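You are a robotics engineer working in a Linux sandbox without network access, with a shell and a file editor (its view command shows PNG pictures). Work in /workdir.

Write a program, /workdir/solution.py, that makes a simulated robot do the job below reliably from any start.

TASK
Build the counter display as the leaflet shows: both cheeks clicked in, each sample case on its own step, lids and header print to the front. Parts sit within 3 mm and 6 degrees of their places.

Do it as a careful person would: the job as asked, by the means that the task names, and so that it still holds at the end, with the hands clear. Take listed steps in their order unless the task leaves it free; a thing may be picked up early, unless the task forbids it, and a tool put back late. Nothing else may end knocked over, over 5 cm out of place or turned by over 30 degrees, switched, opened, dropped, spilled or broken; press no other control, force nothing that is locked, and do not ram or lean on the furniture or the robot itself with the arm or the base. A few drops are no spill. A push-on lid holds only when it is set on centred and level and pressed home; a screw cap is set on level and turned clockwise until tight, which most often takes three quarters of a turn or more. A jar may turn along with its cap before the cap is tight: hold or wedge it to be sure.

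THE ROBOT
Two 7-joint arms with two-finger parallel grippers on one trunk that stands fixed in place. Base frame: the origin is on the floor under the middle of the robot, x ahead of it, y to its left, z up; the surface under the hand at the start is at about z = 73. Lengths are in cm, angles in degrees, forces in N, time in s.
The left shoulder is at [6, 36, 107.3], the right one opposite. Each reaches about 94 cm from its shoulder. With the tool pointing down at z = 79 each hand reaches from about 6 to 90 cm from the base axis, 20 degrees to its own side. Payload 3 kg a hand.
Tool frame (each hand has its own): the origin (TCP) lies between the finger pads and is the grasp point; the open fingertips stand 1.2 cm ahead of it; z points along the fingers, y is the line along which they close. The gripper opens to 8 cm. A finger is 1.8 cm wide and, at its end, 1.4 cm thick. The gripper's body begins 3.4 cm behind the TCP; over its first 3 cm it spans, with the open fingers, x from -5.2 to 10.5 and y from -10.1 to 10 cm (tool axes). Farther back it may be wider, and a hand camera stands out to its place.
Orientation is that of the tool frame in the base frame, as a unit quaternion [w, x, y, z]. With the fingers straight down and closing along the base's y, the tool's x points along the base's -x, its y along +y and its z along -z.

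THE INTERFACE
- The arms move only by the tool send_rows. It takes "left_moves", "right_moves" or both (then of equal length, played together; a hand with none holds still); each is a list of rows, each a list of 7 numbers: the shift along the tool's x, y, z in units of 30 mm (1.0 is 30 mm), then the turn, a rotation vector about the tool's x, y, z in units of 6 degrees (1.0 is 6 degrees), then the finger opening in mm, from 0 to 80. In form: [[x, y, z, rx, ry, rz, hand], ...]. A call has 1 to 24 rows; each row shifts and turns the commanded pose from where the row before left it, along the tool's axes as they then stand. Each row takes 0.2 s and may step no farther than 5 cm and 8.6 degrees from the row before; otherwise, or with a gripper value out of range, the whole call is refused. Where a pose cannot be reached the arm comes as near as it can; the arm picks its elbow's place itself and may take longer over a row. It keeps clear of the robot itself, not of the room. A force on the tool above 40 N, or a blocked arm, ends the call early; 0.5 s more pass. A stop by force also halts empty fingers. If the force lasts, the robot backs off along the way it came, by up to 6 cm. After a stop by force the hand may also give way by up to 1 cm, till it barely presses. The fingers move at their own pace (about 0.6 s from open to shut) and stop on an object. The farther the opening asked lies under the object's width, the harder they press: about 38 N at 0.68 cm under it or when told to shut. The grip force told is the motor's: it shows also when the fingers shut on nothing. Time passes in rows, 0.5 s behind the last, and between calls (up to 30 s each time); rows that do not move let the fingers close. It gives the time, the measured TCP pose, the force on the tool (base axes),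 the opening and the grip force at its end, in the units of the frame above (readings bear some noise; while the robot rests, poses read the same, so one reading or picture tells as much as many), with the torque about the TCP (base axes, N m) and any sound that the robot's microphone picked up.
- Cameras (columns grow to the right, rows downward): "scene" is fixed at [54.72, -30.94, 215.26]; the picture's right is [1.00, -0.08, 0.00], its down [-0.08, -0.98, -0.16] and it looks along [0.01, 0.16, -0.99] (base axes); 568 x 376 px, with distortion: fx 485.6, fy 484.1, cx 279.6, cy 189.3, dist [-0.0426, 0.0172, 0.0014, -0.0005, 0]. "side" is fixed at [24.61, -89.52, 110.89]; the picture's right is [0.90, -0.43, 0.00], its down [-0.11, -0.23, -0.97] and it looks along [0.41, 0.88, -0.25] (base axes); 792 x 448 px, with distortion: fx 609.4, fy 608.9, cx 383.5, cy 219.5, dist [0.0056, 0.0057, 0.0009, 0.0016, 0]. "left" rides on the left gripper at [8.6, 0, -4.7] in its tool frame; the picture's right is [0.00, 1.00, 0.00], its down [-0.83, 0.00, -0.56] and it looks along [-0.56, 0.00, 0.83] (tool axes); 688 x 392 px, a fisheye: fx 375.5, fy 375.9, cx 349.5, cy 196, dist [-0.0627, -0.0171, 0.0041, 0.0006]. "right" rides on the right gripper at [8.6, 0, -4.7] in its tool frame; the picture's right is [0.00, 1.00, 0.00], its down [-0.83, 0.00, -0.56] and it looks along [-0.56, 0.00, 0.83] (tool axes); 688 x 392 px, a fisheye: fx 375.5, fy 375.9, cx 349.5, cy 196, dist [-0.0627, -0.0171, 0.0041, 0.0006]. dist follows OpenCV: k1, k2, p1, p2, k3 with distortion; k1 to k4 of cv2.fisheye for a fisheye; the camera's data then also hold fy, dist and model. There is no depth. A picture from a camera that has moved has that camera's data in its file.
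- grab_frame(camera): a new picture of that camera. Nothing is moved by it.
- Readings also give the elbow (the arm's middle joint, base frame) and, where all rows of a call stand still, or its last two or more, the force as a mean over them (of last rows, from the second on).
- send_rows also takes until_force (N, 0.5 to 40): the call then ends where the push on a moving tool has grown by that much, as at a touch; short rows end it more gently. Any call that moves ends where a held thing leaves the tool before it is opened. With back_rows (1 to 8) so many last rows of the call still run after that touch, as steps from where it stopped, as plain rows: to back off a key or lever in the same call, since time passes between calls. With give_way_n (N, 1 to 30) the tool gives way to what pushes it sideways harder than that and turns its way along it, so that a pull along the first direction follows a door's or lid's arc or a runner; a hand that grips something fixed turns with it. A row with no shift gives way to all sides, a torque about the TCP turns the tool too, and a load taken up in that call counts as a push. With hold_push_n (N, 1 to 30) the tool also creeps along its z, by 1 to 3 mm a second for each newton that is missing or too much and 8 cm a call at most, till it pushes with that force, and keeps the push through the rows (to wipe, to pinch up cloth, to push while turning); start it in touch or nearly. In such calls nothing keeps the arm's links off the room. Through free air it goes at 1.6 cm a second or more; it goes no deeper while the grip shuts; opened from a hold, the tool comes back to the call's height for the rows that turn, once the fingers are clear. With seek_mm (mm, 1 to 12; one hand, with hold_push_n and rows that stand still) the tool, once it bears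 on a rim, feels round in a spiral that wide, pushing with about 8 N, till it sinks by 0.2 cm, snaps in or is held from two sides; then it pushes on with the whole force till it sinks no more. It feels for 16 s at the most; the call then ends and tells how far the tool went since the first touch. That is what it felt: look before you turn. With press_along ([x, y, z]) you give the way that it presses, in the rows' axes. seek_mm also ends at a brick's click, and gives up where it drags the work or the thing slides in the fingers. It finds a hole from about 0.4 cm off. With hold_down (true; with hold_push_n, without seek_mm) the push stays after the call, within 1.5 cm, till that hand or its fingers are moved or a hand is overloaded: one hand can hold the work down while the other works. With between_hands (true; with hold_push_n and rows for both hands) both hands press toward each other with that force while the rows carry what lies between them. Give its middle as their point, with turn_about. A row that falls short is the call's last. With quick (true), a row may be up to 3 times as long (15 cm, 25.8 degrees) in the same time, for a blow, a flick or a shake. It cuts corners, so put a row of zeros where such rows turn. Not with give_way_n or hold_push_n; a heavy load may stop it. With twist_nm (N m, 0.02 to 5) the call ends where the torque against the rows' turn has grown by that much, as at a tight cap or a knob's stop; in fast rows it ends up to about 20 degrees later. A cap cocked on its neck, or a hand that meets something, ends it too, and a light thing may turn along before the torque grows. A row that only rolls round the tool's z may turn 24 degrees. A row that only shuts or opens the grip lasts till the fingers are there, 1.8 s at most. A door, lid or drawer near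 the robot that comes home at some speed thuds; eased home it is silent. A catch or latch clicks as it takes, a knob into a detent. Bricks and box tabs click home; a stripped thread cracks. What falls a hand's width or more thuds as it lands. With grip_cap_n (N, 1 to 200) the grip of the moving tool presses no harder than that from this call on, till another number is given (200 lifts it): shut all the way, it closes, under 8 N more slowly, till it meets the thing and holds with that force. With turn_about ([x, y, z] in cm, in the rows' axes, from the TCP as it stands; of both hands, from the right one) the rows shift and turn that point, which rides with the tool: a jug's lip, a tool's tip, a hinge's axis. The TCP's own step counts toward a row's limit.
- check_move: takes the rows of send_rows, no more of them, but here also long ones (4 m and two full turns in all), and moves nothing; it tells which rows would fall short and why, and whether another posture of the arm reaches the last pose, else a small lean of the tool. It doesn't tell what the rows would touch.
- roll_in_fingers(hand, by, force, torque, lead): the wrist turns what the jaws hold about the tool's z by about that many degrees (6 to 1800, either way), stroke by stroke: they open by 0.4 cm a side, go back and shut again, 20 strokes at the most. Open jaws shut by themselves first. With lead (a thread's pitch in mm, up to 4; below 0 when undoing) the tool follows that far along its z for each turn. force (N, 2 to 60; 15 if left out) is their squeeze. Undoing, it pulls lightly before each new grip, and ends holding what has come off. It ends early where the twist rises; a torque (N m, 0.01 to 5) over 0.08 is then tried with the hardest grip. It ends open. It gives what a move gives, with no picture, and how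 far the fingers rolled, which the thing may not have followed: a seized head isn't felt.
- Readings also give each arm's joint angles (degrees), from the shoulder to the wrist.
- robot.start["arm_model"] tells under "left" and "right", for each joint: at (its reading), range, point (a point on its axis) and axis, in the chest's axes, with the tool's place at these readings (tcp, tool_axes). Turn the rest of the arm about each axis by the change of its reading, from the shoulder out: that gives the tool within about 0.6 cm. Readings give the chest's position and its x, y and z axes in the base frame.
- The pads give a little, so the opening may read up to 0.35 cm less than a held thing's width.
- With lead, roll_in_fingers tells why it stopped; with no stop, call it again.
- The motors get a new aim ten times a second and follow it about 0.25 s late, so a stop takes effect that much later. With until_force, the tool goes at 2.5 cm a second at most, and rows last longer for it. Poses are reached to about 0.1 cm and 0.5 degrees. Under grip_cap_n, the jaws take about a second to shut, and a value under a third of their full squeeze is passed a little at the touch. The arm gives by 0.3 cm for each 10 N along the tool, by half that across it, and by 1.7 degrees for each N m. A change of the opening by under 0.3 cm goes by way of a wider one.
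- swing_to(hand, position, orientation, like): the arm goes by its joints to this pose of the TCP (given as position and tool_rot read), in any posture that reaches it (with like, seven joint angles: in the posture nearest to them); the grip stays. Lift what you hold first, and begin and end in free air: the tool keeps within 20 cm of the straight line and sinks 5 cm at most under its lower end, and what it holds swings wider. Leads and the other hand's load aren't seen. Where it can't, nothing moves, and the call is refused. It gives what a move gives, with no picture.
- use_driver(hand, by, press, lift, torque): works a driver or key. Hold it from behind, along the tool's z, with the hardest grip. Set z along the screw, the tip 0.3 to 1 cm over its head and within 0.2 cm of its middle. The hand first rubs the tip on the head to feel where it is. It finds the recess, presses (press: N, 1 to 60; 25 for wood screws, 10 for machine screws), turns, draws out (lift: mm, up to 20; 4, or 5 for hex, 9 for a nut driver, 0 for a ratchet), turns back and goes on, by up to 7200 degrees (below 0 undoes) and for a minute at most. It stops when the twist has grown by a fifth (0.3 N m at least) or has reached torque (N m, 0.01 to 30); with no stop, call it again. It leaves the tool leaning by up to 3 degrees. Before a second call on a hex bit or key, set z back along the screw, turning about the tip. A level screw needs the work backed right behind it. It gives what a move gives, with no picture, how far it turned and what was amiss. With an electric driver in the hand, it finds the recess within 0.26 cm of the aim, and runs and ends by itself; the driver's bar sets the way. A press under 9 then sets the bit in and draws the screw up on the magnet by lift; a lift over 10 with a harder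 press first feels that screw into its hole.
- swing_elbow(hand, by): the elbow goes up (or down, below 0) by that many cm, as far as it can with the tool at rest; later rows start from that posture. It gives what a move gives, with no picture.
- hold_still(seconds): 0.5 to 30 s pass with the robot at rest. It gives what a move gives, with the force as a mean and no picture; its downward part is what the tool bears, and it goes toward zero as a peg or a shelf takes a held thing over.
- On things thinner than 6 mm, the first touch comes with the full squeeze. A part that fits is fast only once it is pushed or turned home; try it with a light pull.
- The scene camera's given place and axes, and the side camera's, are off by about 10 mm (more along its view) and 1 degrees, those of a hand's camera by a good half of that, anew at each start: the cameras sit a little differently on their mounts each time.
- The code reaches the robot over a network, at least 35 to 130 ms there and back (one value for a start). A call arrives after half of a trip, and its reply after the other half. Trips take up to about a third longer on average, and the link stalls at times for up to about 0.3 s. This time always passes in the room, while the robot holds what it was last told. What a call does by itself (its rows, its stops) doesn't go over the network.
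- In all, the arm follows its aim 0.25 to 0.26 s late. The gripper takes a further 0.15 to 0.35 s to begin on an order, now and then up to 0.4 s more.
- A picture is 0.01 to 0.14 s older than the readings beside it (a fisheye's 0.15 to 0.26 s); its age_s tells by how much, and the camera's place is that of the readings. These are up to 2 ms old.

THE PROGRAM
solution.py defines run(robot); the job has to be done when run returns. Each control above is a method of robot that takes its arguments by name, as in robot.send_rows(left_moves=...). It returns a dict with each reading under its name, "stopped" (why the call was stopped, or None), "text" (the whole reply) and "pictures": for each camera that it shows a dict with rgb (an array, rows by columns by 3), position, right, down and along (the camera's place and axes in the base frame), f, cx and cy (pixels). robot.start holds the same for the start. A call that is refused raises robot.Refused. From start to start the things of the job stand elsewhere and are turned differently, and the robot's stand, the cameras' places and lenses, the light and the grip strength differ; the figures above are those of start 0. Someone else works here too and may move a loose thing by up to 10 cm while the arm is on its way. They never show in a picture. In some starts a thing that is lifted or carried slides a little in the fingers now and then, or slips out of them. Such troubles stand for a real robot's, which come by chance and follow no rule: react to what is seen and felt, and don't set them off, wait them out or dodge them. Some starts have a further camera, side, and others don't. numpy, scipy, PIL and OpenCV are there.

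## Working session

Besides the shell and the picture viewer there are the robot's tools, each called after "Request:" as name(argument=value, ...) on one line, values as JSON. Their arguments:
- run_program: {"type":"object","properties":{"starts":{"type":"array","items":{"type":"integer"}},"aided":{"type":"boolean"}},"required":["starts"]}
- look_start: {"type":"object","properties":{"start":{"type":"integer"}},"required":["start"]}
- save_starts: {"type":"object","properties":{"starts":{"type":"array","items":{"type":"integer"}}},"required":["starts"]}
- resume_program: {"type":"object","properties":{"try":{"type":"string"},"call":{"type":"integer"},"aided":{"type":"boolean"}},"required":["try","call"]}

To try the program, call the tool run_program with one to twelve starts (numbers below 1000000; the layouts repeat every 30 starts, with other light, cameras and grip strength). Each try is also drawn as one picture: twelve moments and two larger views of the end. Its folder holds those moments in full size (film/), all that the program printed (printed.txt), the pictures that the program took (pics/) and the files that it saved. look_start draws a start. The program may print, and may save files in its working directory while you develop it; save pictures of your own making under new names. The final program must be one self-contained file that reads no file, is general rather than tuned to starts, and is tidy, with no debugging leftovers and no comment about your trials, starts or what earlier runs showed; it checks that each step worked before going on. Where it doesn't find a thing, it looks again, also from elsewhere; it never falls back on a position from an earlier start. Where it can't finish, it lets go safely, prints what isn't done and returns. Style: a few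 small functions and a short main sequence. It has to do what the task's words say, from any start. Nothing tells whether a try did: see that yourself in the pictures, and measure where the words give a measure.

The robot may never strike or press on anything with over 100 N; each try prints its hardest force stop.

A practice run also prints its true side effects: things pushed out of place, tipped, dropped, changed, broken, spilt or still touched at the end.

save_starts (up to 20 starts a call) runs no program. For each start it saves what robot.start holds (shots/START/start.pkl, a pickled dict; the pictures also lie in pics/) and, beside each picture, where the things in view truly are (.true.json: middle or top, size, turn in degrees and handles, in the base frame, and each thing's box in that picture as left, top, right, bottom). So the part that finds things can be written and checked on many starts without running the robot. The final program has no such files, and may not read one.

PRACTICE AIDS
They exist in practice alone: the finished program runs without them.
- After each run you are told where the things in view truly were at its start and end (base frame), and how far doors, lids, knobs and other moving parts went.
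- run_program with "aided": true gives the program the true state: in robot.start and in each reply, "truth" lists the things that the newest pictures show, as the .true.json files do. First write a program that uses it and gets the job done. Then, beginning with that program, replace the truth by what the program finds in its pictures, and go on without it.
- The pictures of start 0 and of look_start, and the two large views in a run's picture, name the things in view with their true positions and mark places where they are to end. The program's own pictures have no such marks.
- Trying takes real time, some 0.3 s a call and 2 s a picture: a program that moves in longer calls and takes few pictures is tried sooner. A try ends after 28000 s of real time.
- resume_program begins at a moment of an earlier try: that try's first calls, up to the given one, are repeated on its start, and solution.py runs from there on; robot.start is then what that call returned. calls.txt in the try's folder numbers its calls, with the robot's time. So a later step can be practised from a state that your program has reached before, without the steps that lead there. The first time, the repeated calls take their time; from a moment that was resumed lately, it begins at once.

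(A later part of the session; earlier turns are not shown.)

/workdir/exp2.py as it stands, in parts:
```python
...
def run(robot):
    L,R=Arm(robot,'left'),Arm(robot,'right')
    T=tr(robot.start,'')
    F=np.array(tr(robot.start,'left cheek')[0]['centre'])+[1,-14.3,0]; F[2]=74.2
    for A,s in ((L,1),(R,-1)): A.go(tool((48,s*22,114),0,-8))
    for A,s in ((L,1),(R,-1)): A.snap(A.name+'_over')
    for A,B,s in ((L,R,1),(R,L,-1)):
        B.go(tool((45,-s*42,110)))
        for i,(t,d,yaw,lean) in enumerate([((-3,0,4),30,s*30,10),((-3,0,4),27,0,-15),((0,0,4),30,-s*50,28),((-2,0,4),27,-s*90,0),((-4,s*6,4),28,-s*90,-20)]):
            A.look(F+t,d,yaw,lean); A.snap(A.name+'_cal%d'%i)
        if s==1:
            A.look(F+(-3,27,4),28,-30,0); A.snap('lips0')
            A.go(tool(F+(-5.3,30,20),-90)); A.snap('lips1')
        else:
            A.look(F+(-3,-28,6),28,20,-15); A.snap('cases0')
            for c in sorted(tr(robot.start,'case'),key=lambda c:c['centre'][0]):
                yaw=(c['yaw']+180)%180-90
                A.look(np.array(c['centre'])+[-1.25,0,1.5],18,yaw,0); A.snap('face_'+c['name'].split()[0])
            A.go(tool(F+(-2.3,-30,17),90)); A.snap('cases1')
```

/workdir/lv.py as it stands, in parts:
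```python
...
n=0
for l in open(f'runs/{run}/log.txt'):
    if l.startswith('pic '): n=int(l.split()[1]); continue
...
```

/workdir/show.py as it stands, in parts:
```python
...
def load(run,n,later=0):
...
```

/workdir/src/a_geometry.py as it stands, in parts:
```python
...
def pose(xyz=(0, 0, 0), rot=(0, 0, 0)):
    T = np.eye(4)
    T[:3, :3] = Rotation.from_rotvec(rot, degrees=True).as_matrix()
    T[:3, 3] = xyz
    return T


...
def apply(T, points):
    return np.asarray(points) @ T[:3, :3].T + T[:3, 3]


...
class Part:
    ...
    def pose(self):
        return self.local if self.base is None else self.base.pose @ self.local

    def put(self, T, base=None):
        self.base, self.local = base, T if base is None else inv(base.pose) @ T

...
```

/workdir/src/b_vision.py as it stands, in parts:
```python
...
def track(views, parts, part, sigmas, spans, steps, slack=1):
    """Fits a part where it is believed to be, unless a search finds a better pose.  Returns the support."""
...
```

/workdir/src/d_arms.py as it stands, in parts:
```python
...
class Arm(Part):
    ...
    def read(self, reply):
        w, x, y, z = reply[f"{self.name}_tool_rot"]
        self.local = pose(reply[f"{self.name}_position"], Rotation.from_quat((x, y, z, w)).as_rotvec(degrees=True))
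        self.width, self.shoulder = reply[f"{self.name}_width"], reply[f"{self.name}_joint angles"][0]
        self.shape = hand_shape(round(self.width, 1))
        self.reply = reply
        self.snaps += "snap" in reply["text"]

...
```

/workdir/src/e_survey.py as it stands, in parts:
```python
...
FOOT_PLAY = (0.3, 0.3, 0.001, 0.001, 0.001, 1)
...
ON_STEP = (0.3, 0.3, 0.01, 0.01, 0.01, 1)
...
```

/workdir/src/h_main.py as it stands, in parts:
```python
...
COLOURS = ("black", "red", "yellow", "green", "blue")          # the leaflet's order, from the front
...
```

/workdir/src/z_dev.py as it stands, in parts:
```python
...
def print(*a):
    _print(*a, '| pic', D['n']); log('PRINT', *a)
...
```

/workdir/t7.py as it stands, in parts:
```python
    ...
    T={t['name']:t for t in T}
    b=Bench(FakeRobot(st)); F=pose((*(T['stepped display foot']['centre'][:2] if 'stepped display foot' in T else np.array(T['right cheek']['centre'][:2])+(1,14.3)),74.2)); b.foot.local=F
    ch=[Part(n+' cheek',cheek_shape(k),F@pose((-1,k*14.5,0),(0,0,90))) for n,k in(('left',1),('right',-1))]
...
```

View /workdir/v/end0.png

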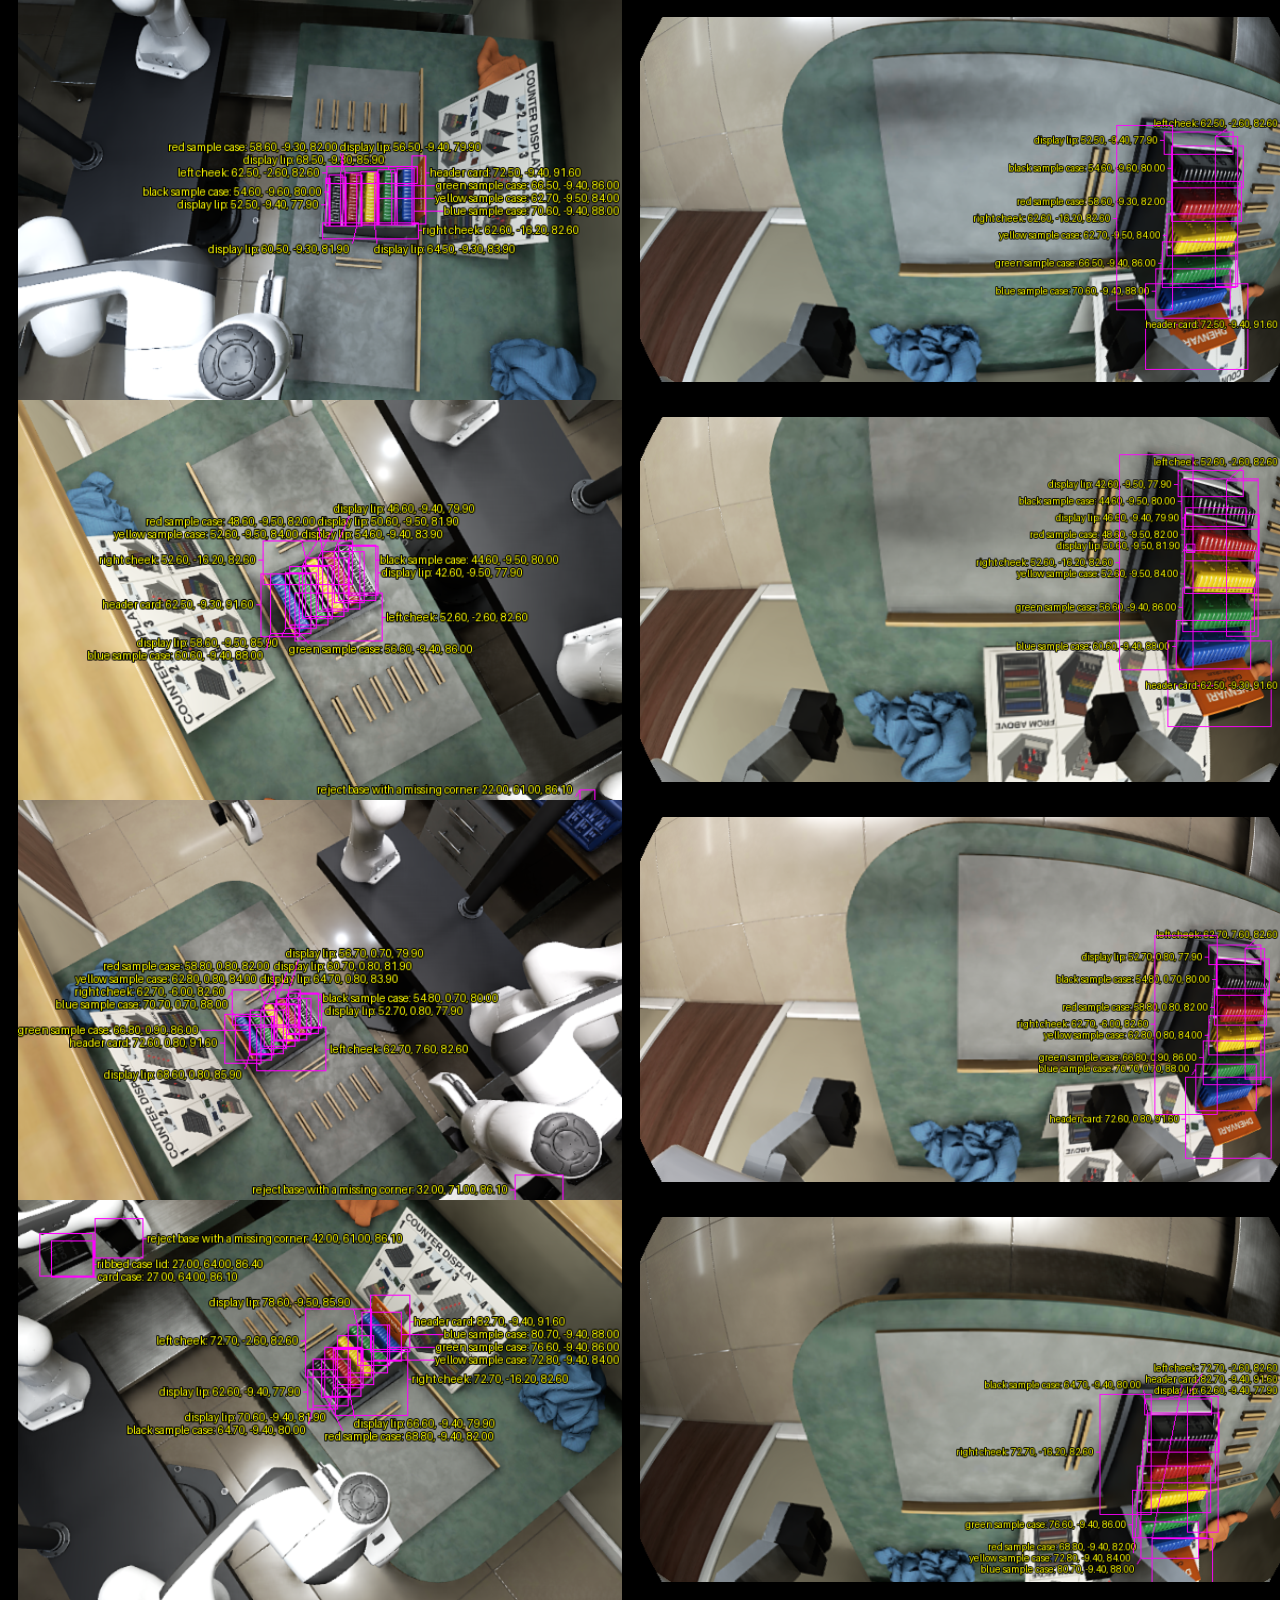

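View /workdir/v/end1.png

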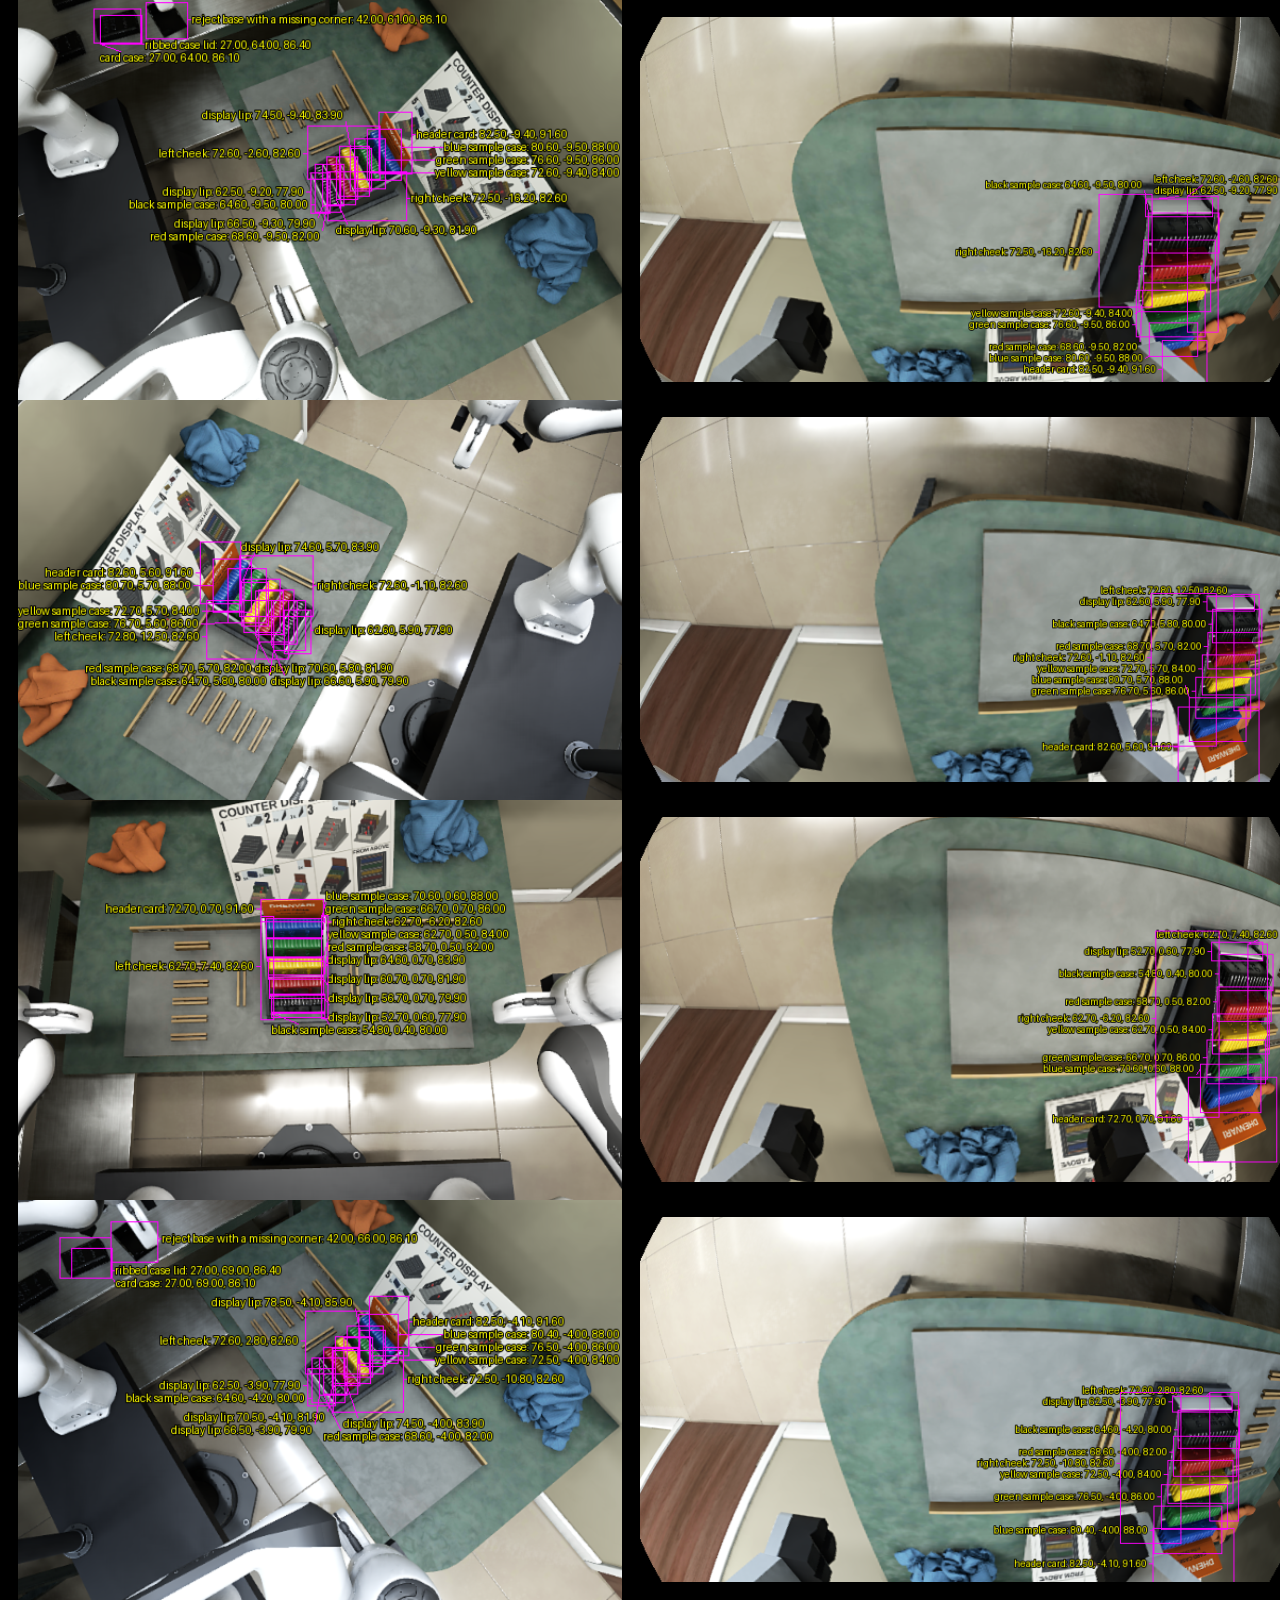

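View /workdir/v/end2.png

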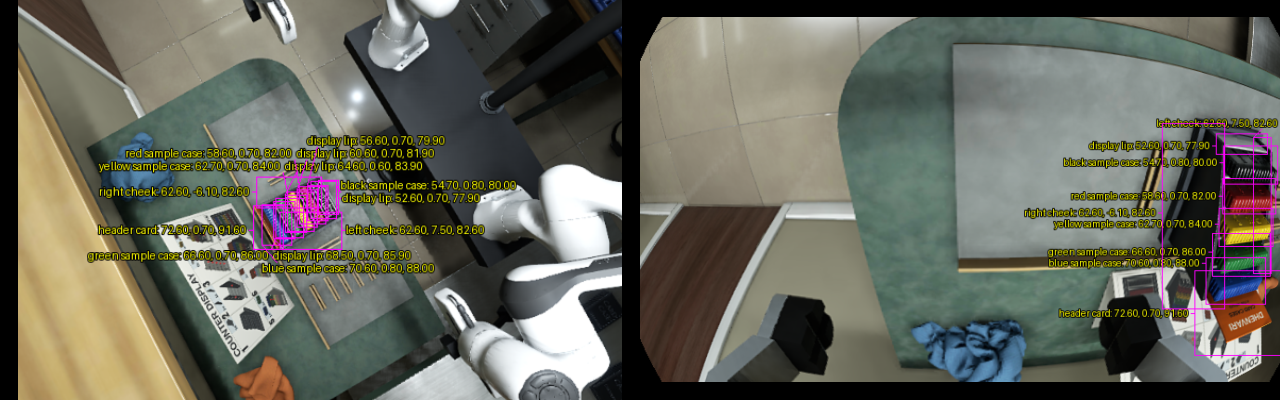

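```bash
cd /workdir; cat src/b_vision.py; grep -n "def track_foot" -A22 src/*.py | cut -d- -f3- 
```

```text
# ---------------------------------------------------------------- pictures

MOUNT = pose((8.6, 0, -4.7), (0, -34.2, 0)) @ pose(rot=(0, 0, 90))     # how a hand camera is meant to sit


class Camera:
    """How a hand camera really sits in the tool frame."""

    def __init__(self):
        self.local = MOUNT


class View:
    """A picture of a hand's camera; its own fingers and the other hand cover parts of it."""

    def __init__(self, picture, hand, other):
        self.lens, self.camera, self.tool = picture, hand.camera, hand.pose
        self.rgb = picture["rgb"].astype(np.float32)
        self.pads = Part("pads", pad_shape(round(hand.width, 2)), self.tool)
        fingers = [box(-x, x, s * (hand.width / 2 - 0.15), s * (hand.width / 2 + y), z0, z1) for s in (1, -1)
                   for x, y, z0, z1 in ((1.2, 1.7, -1.3, 1.5), (1.4, 2.9, -5, -0.5))]
        self.covers = [(hand.pose, np.array(fingers)), (other.pose, other.shape.solids)]

    @property
    def pose(self):
        return self.tool @ self.camera.local

    def pixels(self, points):
        """Pixel places of points given in the camera's frame."""
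        lens, k = self.lens, self.lens["dist"]
        r = np.hypot(points[..., 0], points[..., 1]) + 1e-9
        a = np.minimum(np.arctan2(r, points[..., 2]), 1.5)
        a2 = a * a
        scale = a * (1 + a2 * (k[0] + a2 * (k[1] + a2 * (k[2] + a2 * k[3])))) / r
        return np.stack([lens["f"] * points[..., 0] * scale + lens["cx"],
                         lens["fy"] * points[..., 1] * scale + lens["cy"]], -1)

    def project(self, points):
        return self.pixels(apply(inv(self.pose), points))

    def shows(self, uv):
        height, width = self.rgb.shape[:2]
        u, v = uv[..., 0], uv[..., 1]
        return ((u > 5) & (u < width - 6) & (v > 5) & (v < height - 6)
                & (np.hypot(u - self.lens["cx"], v - self.lens["cy"]) < 0.92 * self.lens["f"]))

    def sees(self, points, parts):
        """Which of these points are in the picture and not behind the hands or the parts."""
        seen = self.shows(self.project(points))
        for T, solids in self.covers + [(part.pose, part.shape.solids) for part in parts]:
            back = inv(T)
            seen[seen] = ~hidden(apply(back, self.pose[:3, 3]), apply(back, points[seen]), solids)
        return seen

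    def edges(self, part, parts):
        """The visible edge points of a part, and points a little way along the edges, in its own frame."""
        shape, T = part.shape, part.pose
        seen = (self.shows(self.project(apply(T, shape.points))) if part is self.pads else
                self.sees(apply(T, shape.points), parts) & shape.showing(apply(inv(T), self.pose[:3, 3])))
        return np.array([shape.points[seen], shape.points[seen] + 0.02 * shape.ways[seen]])


def pieces(parts, part):
    """A part and what it bears."""
    return [part] + [other for other in parts if other.base is part]


def outlines(views, parts, chosen):
    """For each view and chosen part that it shows: own edge points, their pixels, normals in the picture."""
    for view, part in itertools.product(views, chosen):
        points = view.edges(part, parts)
        uv, farther = view.project(apply(part.pose, points))
        length = norm(farther - uv, axis=1)
        keep = length > 0.04
        if keep.any():
            yield view, part, points[0, keep], uv[keep], (farther - uv)[keep, ::-1] * (-1, 1) / length[keep, None]


def sample(image, uv):
    grid = uv.reshape(len(uv), -1, 2).astype(np.float32)
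    values = cv2.remap(image, grid[..., 0], grid[..., 1], cv2.INTER_CUBIC, borderMode=cv2.BORDER_REPLICATE)
    return values.reshape(uv.shape[:-1] + image.shape[2:])


def edge_profiles(view, uv, normals, reach):
    """Edge strength across each outline point, and the offsets at which it is taken."""
    across = np.arange(-reach - 1.5, reach + 1.6, 0.5)
    along = normals[:, ::-1] * (1, -1)
    grid = (uv[:, None, None] + across[:, None, None] * normals[:, None, None]
            + np.arange(-3, 4)[:, None] * along[:, None, None])
    colour = sample(view.rgb, grid).mean(2)
    return norm(colour[:, 4:] - colour[:, :-4], axis=2) / 12 ** 0.5, across[2:-2]


def nearest_edges(view, uv, normals, reach):
    """For each outline point the offset of the likeliest edge, and a weight (0 for none)."""
    strength, offsets = edge_profiles(view, uv, normals, reach)
    a, b, c, offsets = strength[:, :-2], strength[:, 1:-1], strength[:, 2:], offsets[1:-1]
    score = np.where((b >= a) & (b > c) & (b > 1.5), np.minimum(b, 12) ** 0.5 * np.exp(-(offsets / reach) ** 2), 0)
    best = np.arange(len(uv)), score.argmax(1)
    a, b, c = a[best], b[best], c[best]
    found = score[best] > 0
    return (found * (offsets[best[1]] + 0.25 * (a - c) / np.minimum(a - 2 * b + c, -1e-6)),
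            found * np.minimum(b / 6, 1))


def match_edges(views, parts, free, reach):
    """Pairs outline points with edges in the views: those of free parts, and the finger pads for a free camera."""
    matches, chosen = [], [part for part in parts if part in free or part.base in free]
    for view in views:
        for _, part, points, uv, normals in outlines([view], parts, chosen + [view.pads] * (view.camera in free)):
            offsets, weights = nearest_edges(view, uv, normals, reach)
            matches.append((view, part, points, uv + offsets[:, None] * normals, normals, weights))
    return matches


def fit(views, parts, free, reaches=(6, 4, 2.5, 2)):
    """Moves the free parts and cameras, each with six sigmas of its own, onto the pictures' edges."""
    columns = {thing: slice(6 * i, 6 * i + 6) for i, thing in enumerate(free)}
    first = {thing: thing.local for thing in free}
    prior = np.concatenate([np.array(sigmas, float) for sigmas in free.values()]) ** -2.0
    change = np.zeros(len(prior))

    def slopes(points, gradient):
        return np.c_[gradient, np.radians(np.cross(points, gradient))]

    for reach in reaches:
        matches = match_edges(views, parts, free, reach)
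        for _ in range(4):
            normal, pull = np.diag(prior), prior * change
            for view, part, points, targets, normals, weights in matches:
                M = inv(view.pose) @ part.pose
                seen = apply(M, points)
                across = ((view.pixels(seen + np.eye(4, 3)[:, None] * 1e-3) - targets) * normals).sum(2)
                miss, gradient = across[3], (across[:3] - across[3]).T / 1e-3
                J = np.zeros((len(points), len(prior)))
                if view.camera in free:
                    J[:, columns[view.camera]] = -slopes(seen, gradient)
                if part in free:
                    J[:, columns[part]] = slopes(points, gradient @ M[:3, :3])
                if part.base in free:
                    J[:, columns[part.base]] = slopes(apply(part.local, points), gradient @ (M @ inv(part.local))[:3, :3])
                weighted = J.T * weights / (1 + (4 * miss / reach) ** 2) / 4
                normal += weighted @ J
                pull += weighted @ miss
            change -= np.linalg.solve(normal, pull)
            for thing, column in columns.items():
                thing.local = first[thing] @ pose(change[column][:3], change[column][3:])


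def support(views, parts, part):
    """The share of the visible outline of a part, and of what it bears, that lies on edges in the pictures."""
    hits = [np.zeros(10)]
    for view, _, _, uv, normals in outlines(views, parts, pieces(parts, part)):
        offsets, weights = nearest_edges(view, uv, normals, 2)
        hits.append((abs(offsets) < 1.3) * np.minimum(2 * weights, 1))
    return float(np.concatenate(hits).mean())


@functools.lru_cache(16)
def edge_maps(view, slack):
    """For eight directions, how clear an edge lies within slack pixels of each pixel."""
    smooth = cv2.GaussianBlur(np.sqrt(view.rgb + 5), (0, 0), 1)
    gx, gy = (cv2.Sobel(smooth, cv2.CV_32F, *d) / 8 for d in ((1, 0), (0, 1)))
    maps = []
    for angle in np.arange(8) * np.pi / 8:
        c, s = math.cos(angle), math.sin(angle)
        edge = (norm(gx * c + gy * s, axis=2) - 1.5 * norm(gx * s - gy * c, axis=2)).clip(0, 0.3) / 0.3
        edge = cv2.GaussianBlur(cv2.dilate(edge, np.ones((slack, slack))), (0, 0), 0.3 * slack + 0.5)
        maps.append(np.rint(120 * (edge - 0.7 * cv2.blur(edge, (8 * slack + 9,) * 2))).astype(np.int8))
    return np.array(maps)


def search(views, parts, part, spans, steps, slack):
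    """Puts a part at that pose on a grid around its present one whose outline is best seen."""
    axes = [np.arange(-(span // step), span // step + 1) * step if span else [0] for span, step in zip(spans, steps)]
    shifts = np.array(list(itertools.product(*axes[:3])), float)
    turns = [pose(part.shape.middle, rot) @ pose(-part.shape.middle) for rot in itertools.product(*axes[3:])]
    scores = np.zeros((len(turns), len(shifts)))
    for view in views:
        maps, M = edge_maps(view, slack), inv(view.pose) @ part.pose
        edges = np.hstack([apply(inv(part.pose) @ piece.pose, view.edges(piece, parts)) for piece in pieces(parts, part)])
        edges = edges[:, ::edges.shape[1] // 150 + 1]
        for score, T in zip(scores, turns):
            points, farther = apply(M @ T, edges)
            along = view.pixels(farther) - view.pixels(points)
            direction = np.rint(np.arctan2(along[:, 0], -along[:, 1]) * 8 / np.pi).astype(int) % 8
            uv = view.pixels((points + (shifts @ M[:3, :3].T)[:, None]).astype(np.float32))
            shown = view.shows(uv)
            u, v = np.moveaxis(np.rint(uv * shown[..., None]).astype(int), -1, 0)
            score += (maps[direction, v, u] * shown).sum(1)
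    best_turn, best_shift = np.unravel_index(scores.argmax(), scores.shape)
    part.local = part.local @ pose(shifts[best_shift]) @ turns[best_turn]


def sharpness(views, parts, part):
    """How strong the edges right under a part's outline are, from 0 to 1."""
    strengths = [edge_profiles(view, uv, normals, 0.5)[0].max(1)
                 for view, _, _, uv, normals in outlines(views, parts, pieces(parts, part))]
    return np.sqrt(np.concatenate([np.zeros(10), *strengths]).clip(0, 25) / 25).mean()


def track(views, parts, part, sigmas, spans, steps, slack=1):
    """Fits a part where it is believed to be, unless a search finds a better pose.  Returns the support."""
    believed = part.local
    fit(views, parts, {part: sigmas}, (4, 3, 2))
    near, to_beat = part.local, sharpness(views, parts, part) + 0.015
    part.local = believed
    search(views, parts, part, spans, steps, slack)
    fit(views, parts, {part: sigmas}, (3, 2, 2))
    if sharpness(views, parts, part) < to_beat:
        part.local = near
    return support(views, parts, part)
src/e_survey.py:240:def track_foot(bench, views):
    if track(views, bench.parts, bench.foot, FOOT_PLAY, (1.5, 1.5, 0, 0, 0, 4), (0.15, 0.15, 1, 1, 1, 1), 3) < 0.55:
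        raise Trouble("the foot is no longer where it was")


def find_foot(bench, aside):
    """Looks for the foot with the free hands, far around if it is not where it was."""
    views = [bench.look(arm, bench.foot.pose, (0, 0, 4), 34, side * 35 + aside, 10, shy=bool(arm.other.load))
             for side, arm in bench.arms.items() if not arm.load]
    try:
        track_foot(bench, views)
    except Trouble:
        search(views, bench.parts, bench.foot, (12, 12, 0, 0, 0, 24), (0.8, 0.8, 1, 1, 1, 4), 5)
        track_foot(bench, views)
    return views
```

```bash
cd /workdir; sed -n 60,235p src/a_geometry.py; cat tdev.py; cat show.py; cat ed.py
```

```text
    return pose(rot=(0, 0, yaw))


def heading(T):
    return math.degrees(math.atan2(-T[0, 1], T[1, 1]))


def upright(T):
    return pose(T[:3, 3], (0, 0, heading(T)))


def tool(xyz, yaw=0, lean=0):
    """A hand pointing down, its camera facing yaw, its wrist leaning to the camera's side."""
    return pose(xyz, (0, 0, yaw)) @ pose(rot=(0, 180 - lean, 0))


def steps(A, B, length, angle=7.5):
    """Poses from A (left out) to B; the heading turns without passing 180 degrees."""
    yaw = heading(B) - heading(A)
    rest = six(inv(A) @ turn(-yaw) @ B)[3:]
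    shift = B[:3, 3] - A[:3, 3]
    count = max(1, math.ceil(norm(shift) / length), math.ceil((abs(yaw) + norm(rest)) / angle))
    return [pose(A[:3, 3] + shift * s, (0, 0, yaw * s)) @ pose(-A[:3, 3]) @ A @ pose(rot=rest * s)
            for s in np.arange(1, count + 1) / count]


# ---------------------------------------------------------------- shapes

def prism(profile, x0, x1):
    """Bounding planes of a convex, counter-clockwise (y, z) profile drawn out along x."""
    a = np.array(profile, float)
    side = np.roll(a, -1, 0) - a
    ny, nz = (np.c_[side[:, 1], -side[:, 0]] / norm(side, axis=1)[:, None]).T
    return np.vstack([np.c_[0 * ny, ny, nz, ny * a[:, 0] + nz * a[:, 1]],
                      [1, 0, 0, max(x0, x1)], [-1, 0, 0, -min(x0, x1)]])


def rims(profile, x0, x1):
    """The edges of such a prism."""
    edges = []
    for a, b in zip(profile, profile[1:] + profile[:1]):
        edges += [((x0, *a), (x1, *a))] + [((x, *a), (x, *b)) for x in (x0, x1)]
    return edges


def rectangle(y0, y1, z0, z1):
    return [(min(y0, y1), z0), (max(y0, y1), z0), (max(y0, y1), z1), (min(y0, y1), z1)]


def box(x0, x1, *rest):
    return prism(rectangle(*rest), x0, x1)


class Shape:
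    """Convex solids, and points with directions along the edges that show in pictures."""

    def __init__(self, solids, edges, gap=0.4, creased=False):
        self.solids, self.creased = np.array(solids), creased
        points, ways = [], []
        for a, b in np.array(edges, float):
            length = norm(b - a)
            marks = np.linspace(0.3, length - 0.3, int((length - 0.6) / gap) + 2) if length > 0.9 else [length / 2]
            points += [a + (b - a) * m / length for m in marks]
            ways += [(b - a) / length] * len(marks)
        self.points, self.ways = np.array(points), np.array(ways)
        low, high = np.min(edges, (0, 1)), np.max(edges, (0, 1))
        self.middle, self.size = (low + high) / 2, high - low

    def showing(self, eye):
        """Which edge points stand out, seen from the eye: the silhouette, or all that face the eye."""
        shown = ~hidden(eye, self.points, self.solids)
        return shown if self.creased else shown & ~hidden(2 * self.points - eye, self.points, self.solids)


def boxes(*sizes, gap=0.4):
    edges = [edge for size in sizes for edge in rims(rectangle(*size[2:]), *size[:2])]
    return Shape([box(*size) for size in sizes], edges, gap)


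def cheek_shape(side):
    """A cheek, its y toward the front of the display; the lips' rails are on its inner face."""
    rails = [box(-side * 0.4, -side * 0.8, y - 0.5, y + 0.5, 6.3 - y / 2, 9.3 - y / 2) for y in range(10, -10, -4)]
    rails.append(box(-side * 0.4, -side * 0.8, -10.5, -9.5, 9.3, 14.8))
    profile = [(-10.63, 0), (10.63, 0), (10.63, 5.57), (-10.63, 15.8)]
    return Shape([prism(profile, -0.4, 0.4), *rails], rims(profile, -0.4, 0.4), creased=True)


def case_shape():
    """A case with cut corners and a bevelled lid; without bottom edges, for which the lid's frame would be taken."""
    sections = (1.25, 6.17, 0, 7.99, 0.25), (-0.95, 6.17, 0, 7.99, 0.25), (-1.22, 5.72, 0.45, 7.54, 0.08)
    rings = [[(x, side * y, z) for side in (1, -1) for y, z in ((half, low), (half, top - cut), (half - cut, top))[::side]]
             for x, half, low, top, cut in sections]
    planes = np.unique(ConvexHull(np.vstack(rings)).equations.round(6), axis=0) * (1, 1, 1, -1)
    return Shape([planes], [edge for ring in rings for edge in zip(ring, ring[1:])] + list(zip(*rings[:2]))[1:-1])


def foot_shape():
    xs, zs = (-10.6, -6.6, -2.6, 1.4, 5.4, 10.6), (1.8, 3.8, 5.8, 7.8, 9.8)
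    solids = [box(-11.6, 11.6, -8.8, 8.8, 0, 0.6)] + [box(x, 10.6, -6.55, 6.55, 0, z) for x, z in zip(xs, zs)]
    edges = [((x, -6.55, z), (x, 6.55, z)) for i, z in enumerate(zs) for x in xs[i:i + 2]][1:]
    for s in (1, -1):
        solids += [box(-11.6, 11.6, s * 7.65, s * 8.8, 0, 1.8), box(s * 10.78, s * 11.6, -8.8, 8.8, 0, 1.8)]
        edges += [((s * 11.58, -8.8, 1.8), (s * 11.58, 8.8, 1.8)), ((-11.6, s * 8.8, 1.8), (11.6, s * 8.8, 1.8)),
                  ((-10.78, s * 7.65, 1.8), (10.78, s * 7.65, 1.8))]
        edges += [((xs[i], s * 6.55, z), (xs[i + 1], s * 6.55, z)) for i, z in enumerate(zs)]
        edges += [((x, s * 6.55, z - 2), (x, s * 6.55, z)) for x, z in zip(xs[1:], zs[1:])]
    return Shape(solids, edges, creased=True)


@functools.lru_cache(None)
def hand_shape(width):
    """Body, rear block, camera, wrist, the wrist's bulge and the fingers in the tool frame."""
    fingers = [size for w, s in ((width / 2, 1), (-width / 2, -1))
               for size in ((-0.9, 0.9, w, w + s * 1.45, -1.1, 1.2), (-1.1, 1.1, w, w + s * 2.6, -3.4, -1.1))]
    return boxes((-2.1, 2.1, -10.2, 10.2, -10.8, -3.4), (-5.2, -2.1, -1.7, 1.7, -8, -4.4), (2.1, 10.8, -1.5, 1.5, -8, -4.9),
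                 (-4.4, 4.4, -4.4, 4.4, -26, -10.8), (-3.6, 0, 4.4, 7, -14, -10.8), *fingers, gap=1.2)


@functools.lru_cache(None)
def pad_shape(width):
    """The border between a finger and its black pad, and the pad's end, on the camera's side."""
    corners = [[(0.9, s * (width / 2 + y), z) for y, z in ((0.92, -0.62), (0.92, 0.88), (-0.05, 0.88))] for s in (1, -1)]
    return Shape([], [edge for line in corners for edge in zip(line, line[1:])], 0.1)


FOOT = foot_shape()
LIP = boxes((-0.15, 0.15, -6.55, 6.55, 0, 3.8))
CASE = case_shape()
HEADER = boxes((-0.15, 0.15, -6.55, 6.55, 0, 15.2))


class Part:
    """A thing with a pose of its own, or one given relative to the hand or part that holds it."""

    def __init__(self, name, shape, local=np.eye(4), place=None):
        self.name, self.shape, self.local, self.kind = name, shape, local, name.split()[-1]
        self.place, self.origin = place, None          # where it belongs on the foot; where it last stood
        self.base, self.clicked = None, False

    @property
    def pose(self):
        return self.local if self.base is None else self.base.pose @ self.local

    def put(self, T, base=None):
        self.base, self.local = base, T if base is None else inv(base.pose) @ T

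    def flip(self, axis):
        """Half a turn about the part's own x, y or z, which leaves a box where it is."""
        middle = np.array((0, 0, self.shape.size[2] / 2))
        return pose(middle, 180 * np.eye(3)[axis]) @ pose(-middle)


def hidden(eye, points, solids):
    """Which points lie behind one of the solids, seen from the eye."""
    way = eye - points
    start = points + way * (0.06 / norm(way, axis=1))[:, None]
    room = solids[:, :, 3:] - 0.002 - solids[:, :, :3] @ start.T
    rate = solids[:, :, :3] @ way.T
    t = room / np.where(abs(rate) < 1e-9, 1e-9, rate)
    return (np.where(rate <= -1e-9, t, 0).max(1).clip(0) < np.where(rate > -1e-9, t, 1).min(1).clip(None, 1)).any(0)


def outside(points, solids):
    """About how far each point lies outside the solids; below 0 inside."""
    return (solids[:, :, :3] @ points.T - solids[:, :, 3:]).max(1).min(0)


def clearance(shape, T, parts):
    """About how near a shape at that pose comes to the parts."""
    nearest = 12.0
    for part in parts:
        M, other = inv(part.pose) @ T, part.shape
        if norm(apply(M, shape.middle) - other.middle) < (norm(shape.size) + norm(other.size)) / 2 + nearest:
            nearest = min(nearest, outside(apply(M, shape.points), other.solids).min(),
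                          outside(apply(inv(M), other.points), shape.solids).min())
    return nearest
import pickle,time,sys,glob,os
for f in ('a_geometry','b_vision','c_find','d_arms','e_survey','f_job','g_rescue','h_main'): exec(open(f'/workdir/src/{f}.py').read())
kind=lambda p:p.kind
np.set_printoptions(precision=2,suppress=True,linewidth=170)
def loadv(path,cams):
    a=pickle.load(open(path,'rb')); h=a['hand']
    v=View(a['pic'],cams[h],a['last'][h+'_width']); t=a['truth']; v.truth=t['things'] if isinstance(t,dict) else t; v.last=a['last']
    return v
def draw(view,parts,show=None,sc=1.4,gam=0.6,rot=True):
    im=(255*(view.rgb[:,:,::-1]/255.)**gam).astype(np.uint8)
    im=cv2.resize(im,None,fx=sc,fy=sc,interpolation=cv2.INTER_CUBIC)
    for _,p,_,uv,_ in outlines([view],parts,show or parts):
        for u in uv: cv2.circle(im,tuple(int(round(x*16)) for x in (u+.5)*sc-.5),12,(255,0,255),-1,cv2.LINE_AA,4)
    return im[::-1,::-1].copy() if rot else im
def grid(ims,cols,out='v/a.png'):
    ims=list(ims)
    while len(ims)%cols: ims.append(ims[0]*0)
    cv2.imwrite(out,np.vstack([np.hstack(ims[i:i+cols]) for i in range(0,len(ims),cols)]))
# show.py run cols scale n1 n2 ... : pictures with the outlines as the program believed them when taken
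from tdev import *
def shape_of(n):
    k=n.split()[-1]
    return {'foot':FOOT,'lip':LIP,'case':CASE,'header':HEADER}.get(k) or cheek_shape(1 if 'left' in n else -1)
mnt=lambda T:MOUNT@T if norm(T[:3,3])<4 else T
def load(run,n,later=0):
    a=pickle.load(open(f'runs/{run}/p{n:03d}.pkl','rb')); ps,arms=a['state']
    cam=Camera(); cam.local=mnt(arms[a['hand']][2])
    A={h:Part(h,hand_shape(round(w,1)),T) for h,(T,w,c) in arms.items()}
    for h in A: A[h].camera=cam if h==a['hand'] else None; A[h].width=arms[h][1]
    v=View(a['pic'],A[a['hand']],A['left' if a['hand']=='right' else 'right']); v.truth=a['truth']; v.last=a['last']; v.tag=a['tag']; v.n=n
    P=[Part(nm,shape_of(nm),T) for nm,T,b in ps]
    for p,(nm,T,b) in zip(P,ps):
        if b: p.put(T,P[0] if b=='foot' else A[b])
    return v,P,A
if __name__=='__main__':
    ims=[]
    for n in sys.argv[4:]:
        run=sys.argv[1]
        if ':' in n: run,n=n.split(':')
        plain=n.endswith('p'); v,P,A=load(run,int(n.rstrip('p')))
        im=draw(v,[] if plain else P+[x for x in A.values() if x.camera is None],sc=float(sys.argv[3]))
        cv2.putText(im,f'{run} {n} {v.tag}',(5,15),0,.5,(0,255,255)); ims.append(im)
    grid(ims,int(sys.argv[2]))
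def sub(f, a, b, n=1):
    s=open(f).read(); assert s.count(a)>=1, (f,a); assert n==0 or s.count(a)==n, (f,a,s.count(a)); open(f,'w').write(s.replace(a,b))
def swap(f, start, end, text):
    s=open(f).read(); a=s.index(start); b=s.index(end,a+1) if end else len(s); open(f,'w').write(s[:a]+text+s[b:])
A,B,C,D,E,F,G,H,Z=['src/'+n+'.py' for n in 'a_geometry b_vision c_find d_arms e_survey f_job g_rescue h_main z_dev'.split()]
```

```bash
cd /workdir; grep -n "^[A-Z_]* = .*(0\.\|FOOT_PLAY =\|ON_STEP =\|SEATED =" src/*.py; cat > t84.py <<'E'
from show import *
import re, multiprocessing as mp
def pairs(run):
    L=open(f'runs/{run}/log.txt').read().split('\n'); out=[]
    for l in L:
        m=re.match(r'  fit (?:look_again/)?inspect (\w+ case) \[(\d+), (\d+)\]',l)
        if m and (m[1],int(m[2]),int(m[3])) not in out: out.append((m[1],int(m[2]),int(m[3])))
    return [(run,)+o for o in out]
def truth_rel(vs,name):
    T={}
    for v in vs:
        for t in v.truth: T.setdefault(t['name'],{})[tuple(t['centre'])]=t
    f=[t for n in T if 'foot' in n for t in T[n].values()]; c=[t for n in T if name.split()[0]+' sample' in n for t in T[n].values()]
    if not f or not c: return None
    f,c=f[-1],c[-1]
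    ch=[list(T[n].values())[-1]['centre'] for n in ('left cheek','right cheek') if n in T]
    o=np.array(f['centre'][:2]); 
    if len(ch)==2: o=(o+np.sum(ch,0)[:2])/3
    yaw=(f['yaw']+45)%90-45
    return apply(inv(pose((*o,0),(0,0,yaw))),c['centre'])[:2], yaw
def prep(job):
    run,name,a,b=job
    v1,_,_=load(run,a); v2,P,A=load(run,b)
    case=[p for p in P if p.name==name][0]; case.place=pose((4*COLOURS.index(name.split()[0])-8,0,1.8+2*COLOURS.index(name.split()[0])))
    case.put(P[0].pose@case.place,P[0]); v1.camera=v2.camera
    return [v1,v2],P,case
def base(vs,P,case):
    track(vs,P,P[0],FOOT_PLAY,(1.5,1.5,0,0,0,4),(0.15,0.15,1,1,1,1),3)
    return track(vs,P,case,ON_STEP,(0.6,0.5,0,0,0,4),(0.1,0.1,1,1,1,1))
def one(job):
    try:
        vs,P,case=prep(job); t=truth_rel(vs,job[1])
        if t is None: return None
        s=base(vs,P,case)
        return job,case.local[:2,3]-t[0],t[0]-case.place[:2,3],s,t[1]
    except Exception as e: return None
if __name__=='__main__':
    jobs=[j for r in sorted(os.listdir('runs')) if '022'<=r[:3]<='028' and os.path.exists(f'runs/{r}/log.txt') for j in pairs(r)]
    R=[r for r in mp.Pool(os.cpu_count()).map(one,jobs) if r and norm(r[2])<0.8]
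    pickle.dump(R,open('ins.pkl','wb')); print(len(jobs),len(R),os.cpu_count(), sorted(set(round(r[4],2) for r in R)))
    for c in COLOURS:
        E=np.array([r[1] for r in R if r[0][1].startswith(c)]); print(c,len(E),'mean',E.mean(0),'sd',E.std(0),'min',E.min(0),'max',E.max(0))
E
time OMP_NUM_THREADS=1 OPENBLAS_NUM_THREADS=1 python t84.py
```

```text
src/e_survey.py:5:MOUNT_PLAY = (0.6, 0.6, 0.6, 0.7, 0.7, 0.7)        # sigmas of shifts and turns, as fit takes them
src/e_survey.py:6:FOOT_PLAY = (0.3, 0.3, 0.001, 0.001, 0.001, 1)
src/e_survey.py:7:STANDING = (0.4, 0.4, 0.02, 0.01, 1, 2)
src/e_survey.py:8:IN_FINGERS = (0.03, 0.25, 0.25, 2, 0.2, 0.2)
src/e_survey.py:9:SEATED = (0.05, 0.05, 0.05, 0.1, 0.5, 0.5)
src/e_survey.py:10:IN_SLOTS = (0.05, 0.05, 0.2, 1, 0.5, 0.5)
src/e_survey.py:11:ON_BOARD = (0.4, 0.4, 0.02, 0.01, 0.01, 2)
src/e_survey.py:12:ANYHOW = (0.4, 0.4, 0.4, 4, 4, 4)
src/e_survey.py:13:LYING = (0.02, 0.3, 0.3, 2, 0.3, 0.3)
src/e_survey.py:14:ON_STEP = (0.3, 0.3, 0.01, 0.01, 0.01, 1)
242 236 2 [-3.0, -1.0, 0.0, 1.0, 2.0]
black 46 mean [ 0.   -0.01] sd [0.05 0.06] min [-0.12 -0.18] max [0.16 0.14]
red 47 mean [0. 0.] sd [0.04 0.05] min [-0.07 -0.19] max [0.08 0.12]
yellow 47 mean [0.01 0.  ] sd [0.05 0.04] min [-0.15 -0.1 ] max [0.13 0.08]
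green 48 mean [0.03 0.  ] sd [0.06 0.06] min [-0.1  -0.14] max [0.19 0.13]
blue 48 mean [0.02 0.02] sd [0.05 0.06] min [-0.08 -0.13] max [0.12 0.13]
real	2m51.160s
user	5m25.602s
sys	0m6.274s
```

```bash
cd /workdir; cat > t85.py <<'E'
from t84 import *
R=pickle.load(open('ins.pkl','rb'))
last={}
for r in R: last[r[0][:2]]=r
class V: pass
for c in COLOURS:
    rows=[]
    for (run,name),r in last.items():
        if not name.startswith(c) or not os.path.exists(f'runs/{run}/end.pkl'): continue
        v=V(); v.truth=pickle.load(open(f'runs/{run}/end.pkl','rb')); t=truth_rel([v],name)
        if t is None: continue
        e=t[0]-(4*COLOURS.index(c)-8,0)
        if norm(e)<1: rows.append(np.r_[r[1]+r[2],r[2],e])
        if c=='black': print(run,r[0][2:],'est',r[1]+r[2],'true',r[2],'end',e,r[4],t[1],round(r[3],2))
    rows=np.array(rows); print(c,len(rows),rows.mean(0),rows.std(0))
E
python t85.py; echo; for r in runs/03[01]_*; do echo -n "$r "; grep -h "TRACK inspect black" $r/log.txt | sed -E 's/.*moved \[ *([^ ]+) +([^ ]+) .* ([^ ]+)\] err.*sup/(\1 \2 \3)/' | tr '\n' ' '; echo; done
```

```text
black 0 nan nan
red 0 nan nan
yellow 0 nan nan
green 0 nan nan
blue 0 nan nan

runs/030_start1031 TRACK inspect black case moved [ 0.    0.21 -0.   -0.    0.   -0.4 ] err None sup 0.77 (-0.01 0.07 -0.17) 0.81 
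runs/030_start1032 
runs/030_start1033 (-0.01 -0.02 -0.72) 0.79 
runs/030_start1035 (0.04 -0.11 -0.37) 0.59 
runs/030_start1036 (0.02 -0.1 -0.15) 0.61 
runs/030_start1037 (-0.08 -0.05 0.21) 0.83 
runs/030_start1041 (-0.14 0.12 0.01) 0.74 (-0. 0.08 0.11) 0.83 
runs/030_start1046 (0.1 0.12 0.07) 0.71 (-0.19 0.1 0.04) 0.68 (-0.07 -0.03 -0.46) 0.74 
runs/030_start1048 (0.15 -0.05 -0.14) 0.59 (-0.09 0.08 -0.01) 0.48 
runs/030_start1050 (0.03 -0.15 0.19) 0.72 (-0.03 -0.07 0.02) 0.69 
runs/030_start1056 TRACK inspect black case moved [-0.01 -0.01 -0.   -0.   -0.   -0.  ] err None sup 0.79 
runs/030_start1057 (-0.08 -0.16 -0.07) 0.61 (-0.1 -0.17 0.09) 0.82 (-0.27 -0.02 -0.66) 0.70 (0.05 -0.06 -0.23) 0.75 
runs/031_start1068 (-0.01 -0.05 -0.15) 0.83 
runs/031_start1069 (-0.08 0.37 0.72) 0.82 (-0.03 -0.1 0.27) 0.85 
runs/031_start1072 (0.02 -0.37 0.42) 0.76 (0. 0.03 0.35) 0.79 
runs/031_start1074 (0.03 -0.04 0.39) 0.76 
runs/031_start1075 (-0.01 0.21 -0.53) 0.85 (0.02 0.05 -0.13) 0.78 
runs/031_start1077 (-0.07 0. 0.45) 0.81 
runs/031_start1079 (-0.01 0.19 0.46) 0.79 (0.08 0.01 0.16) 0.76 
runs/031_start1082 (0.04 0.06 -0.57) 0.77 
runs/031_start1083 TRACK inspect black case moved [ 0.01  0.35  0.   -0.   -0.   -0.3 ] err None sup 0.78 (-0.06 0.07 0.59) 0.81 
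runs/031_start1085 (0.05 0.33 -0.41) 0.61 (0.13 -0.04 0.33) 0.77 (-0.28 -0.07 -1.64) 0.66 (0.01 -0.03 0.27) 0.75 /workdir/t85.py:15: RuntimeWarning: Mean of empty slice.
  rows=np.array(rows); print(c,len(rows),rows.mean(0),rows.std(0))
numpy/_core/_methods.py:144: RuntimeWarning: invalid value encountered in scalar divide
  ret = ret.dtype.type(ret / rcount)
numpy/_core/_methods.py:222: RuntimeWarning: Degrees of freedom <= 0 for slice
  ret = _var(a, axis=axis, dtype=dtype, out=out, ddof=ddof,
numpy/_core/_methods.py:180: RuntimeWarning: invalid value encountered in divide
  arrmean = um.true_divide(arrmean, div, out=arrmean,
numpy/_core/_methods.py:214: RuntimeWarning: invalid value encountered in scalar divide
  ret = ret.dtype.type(ret / rcount)
```

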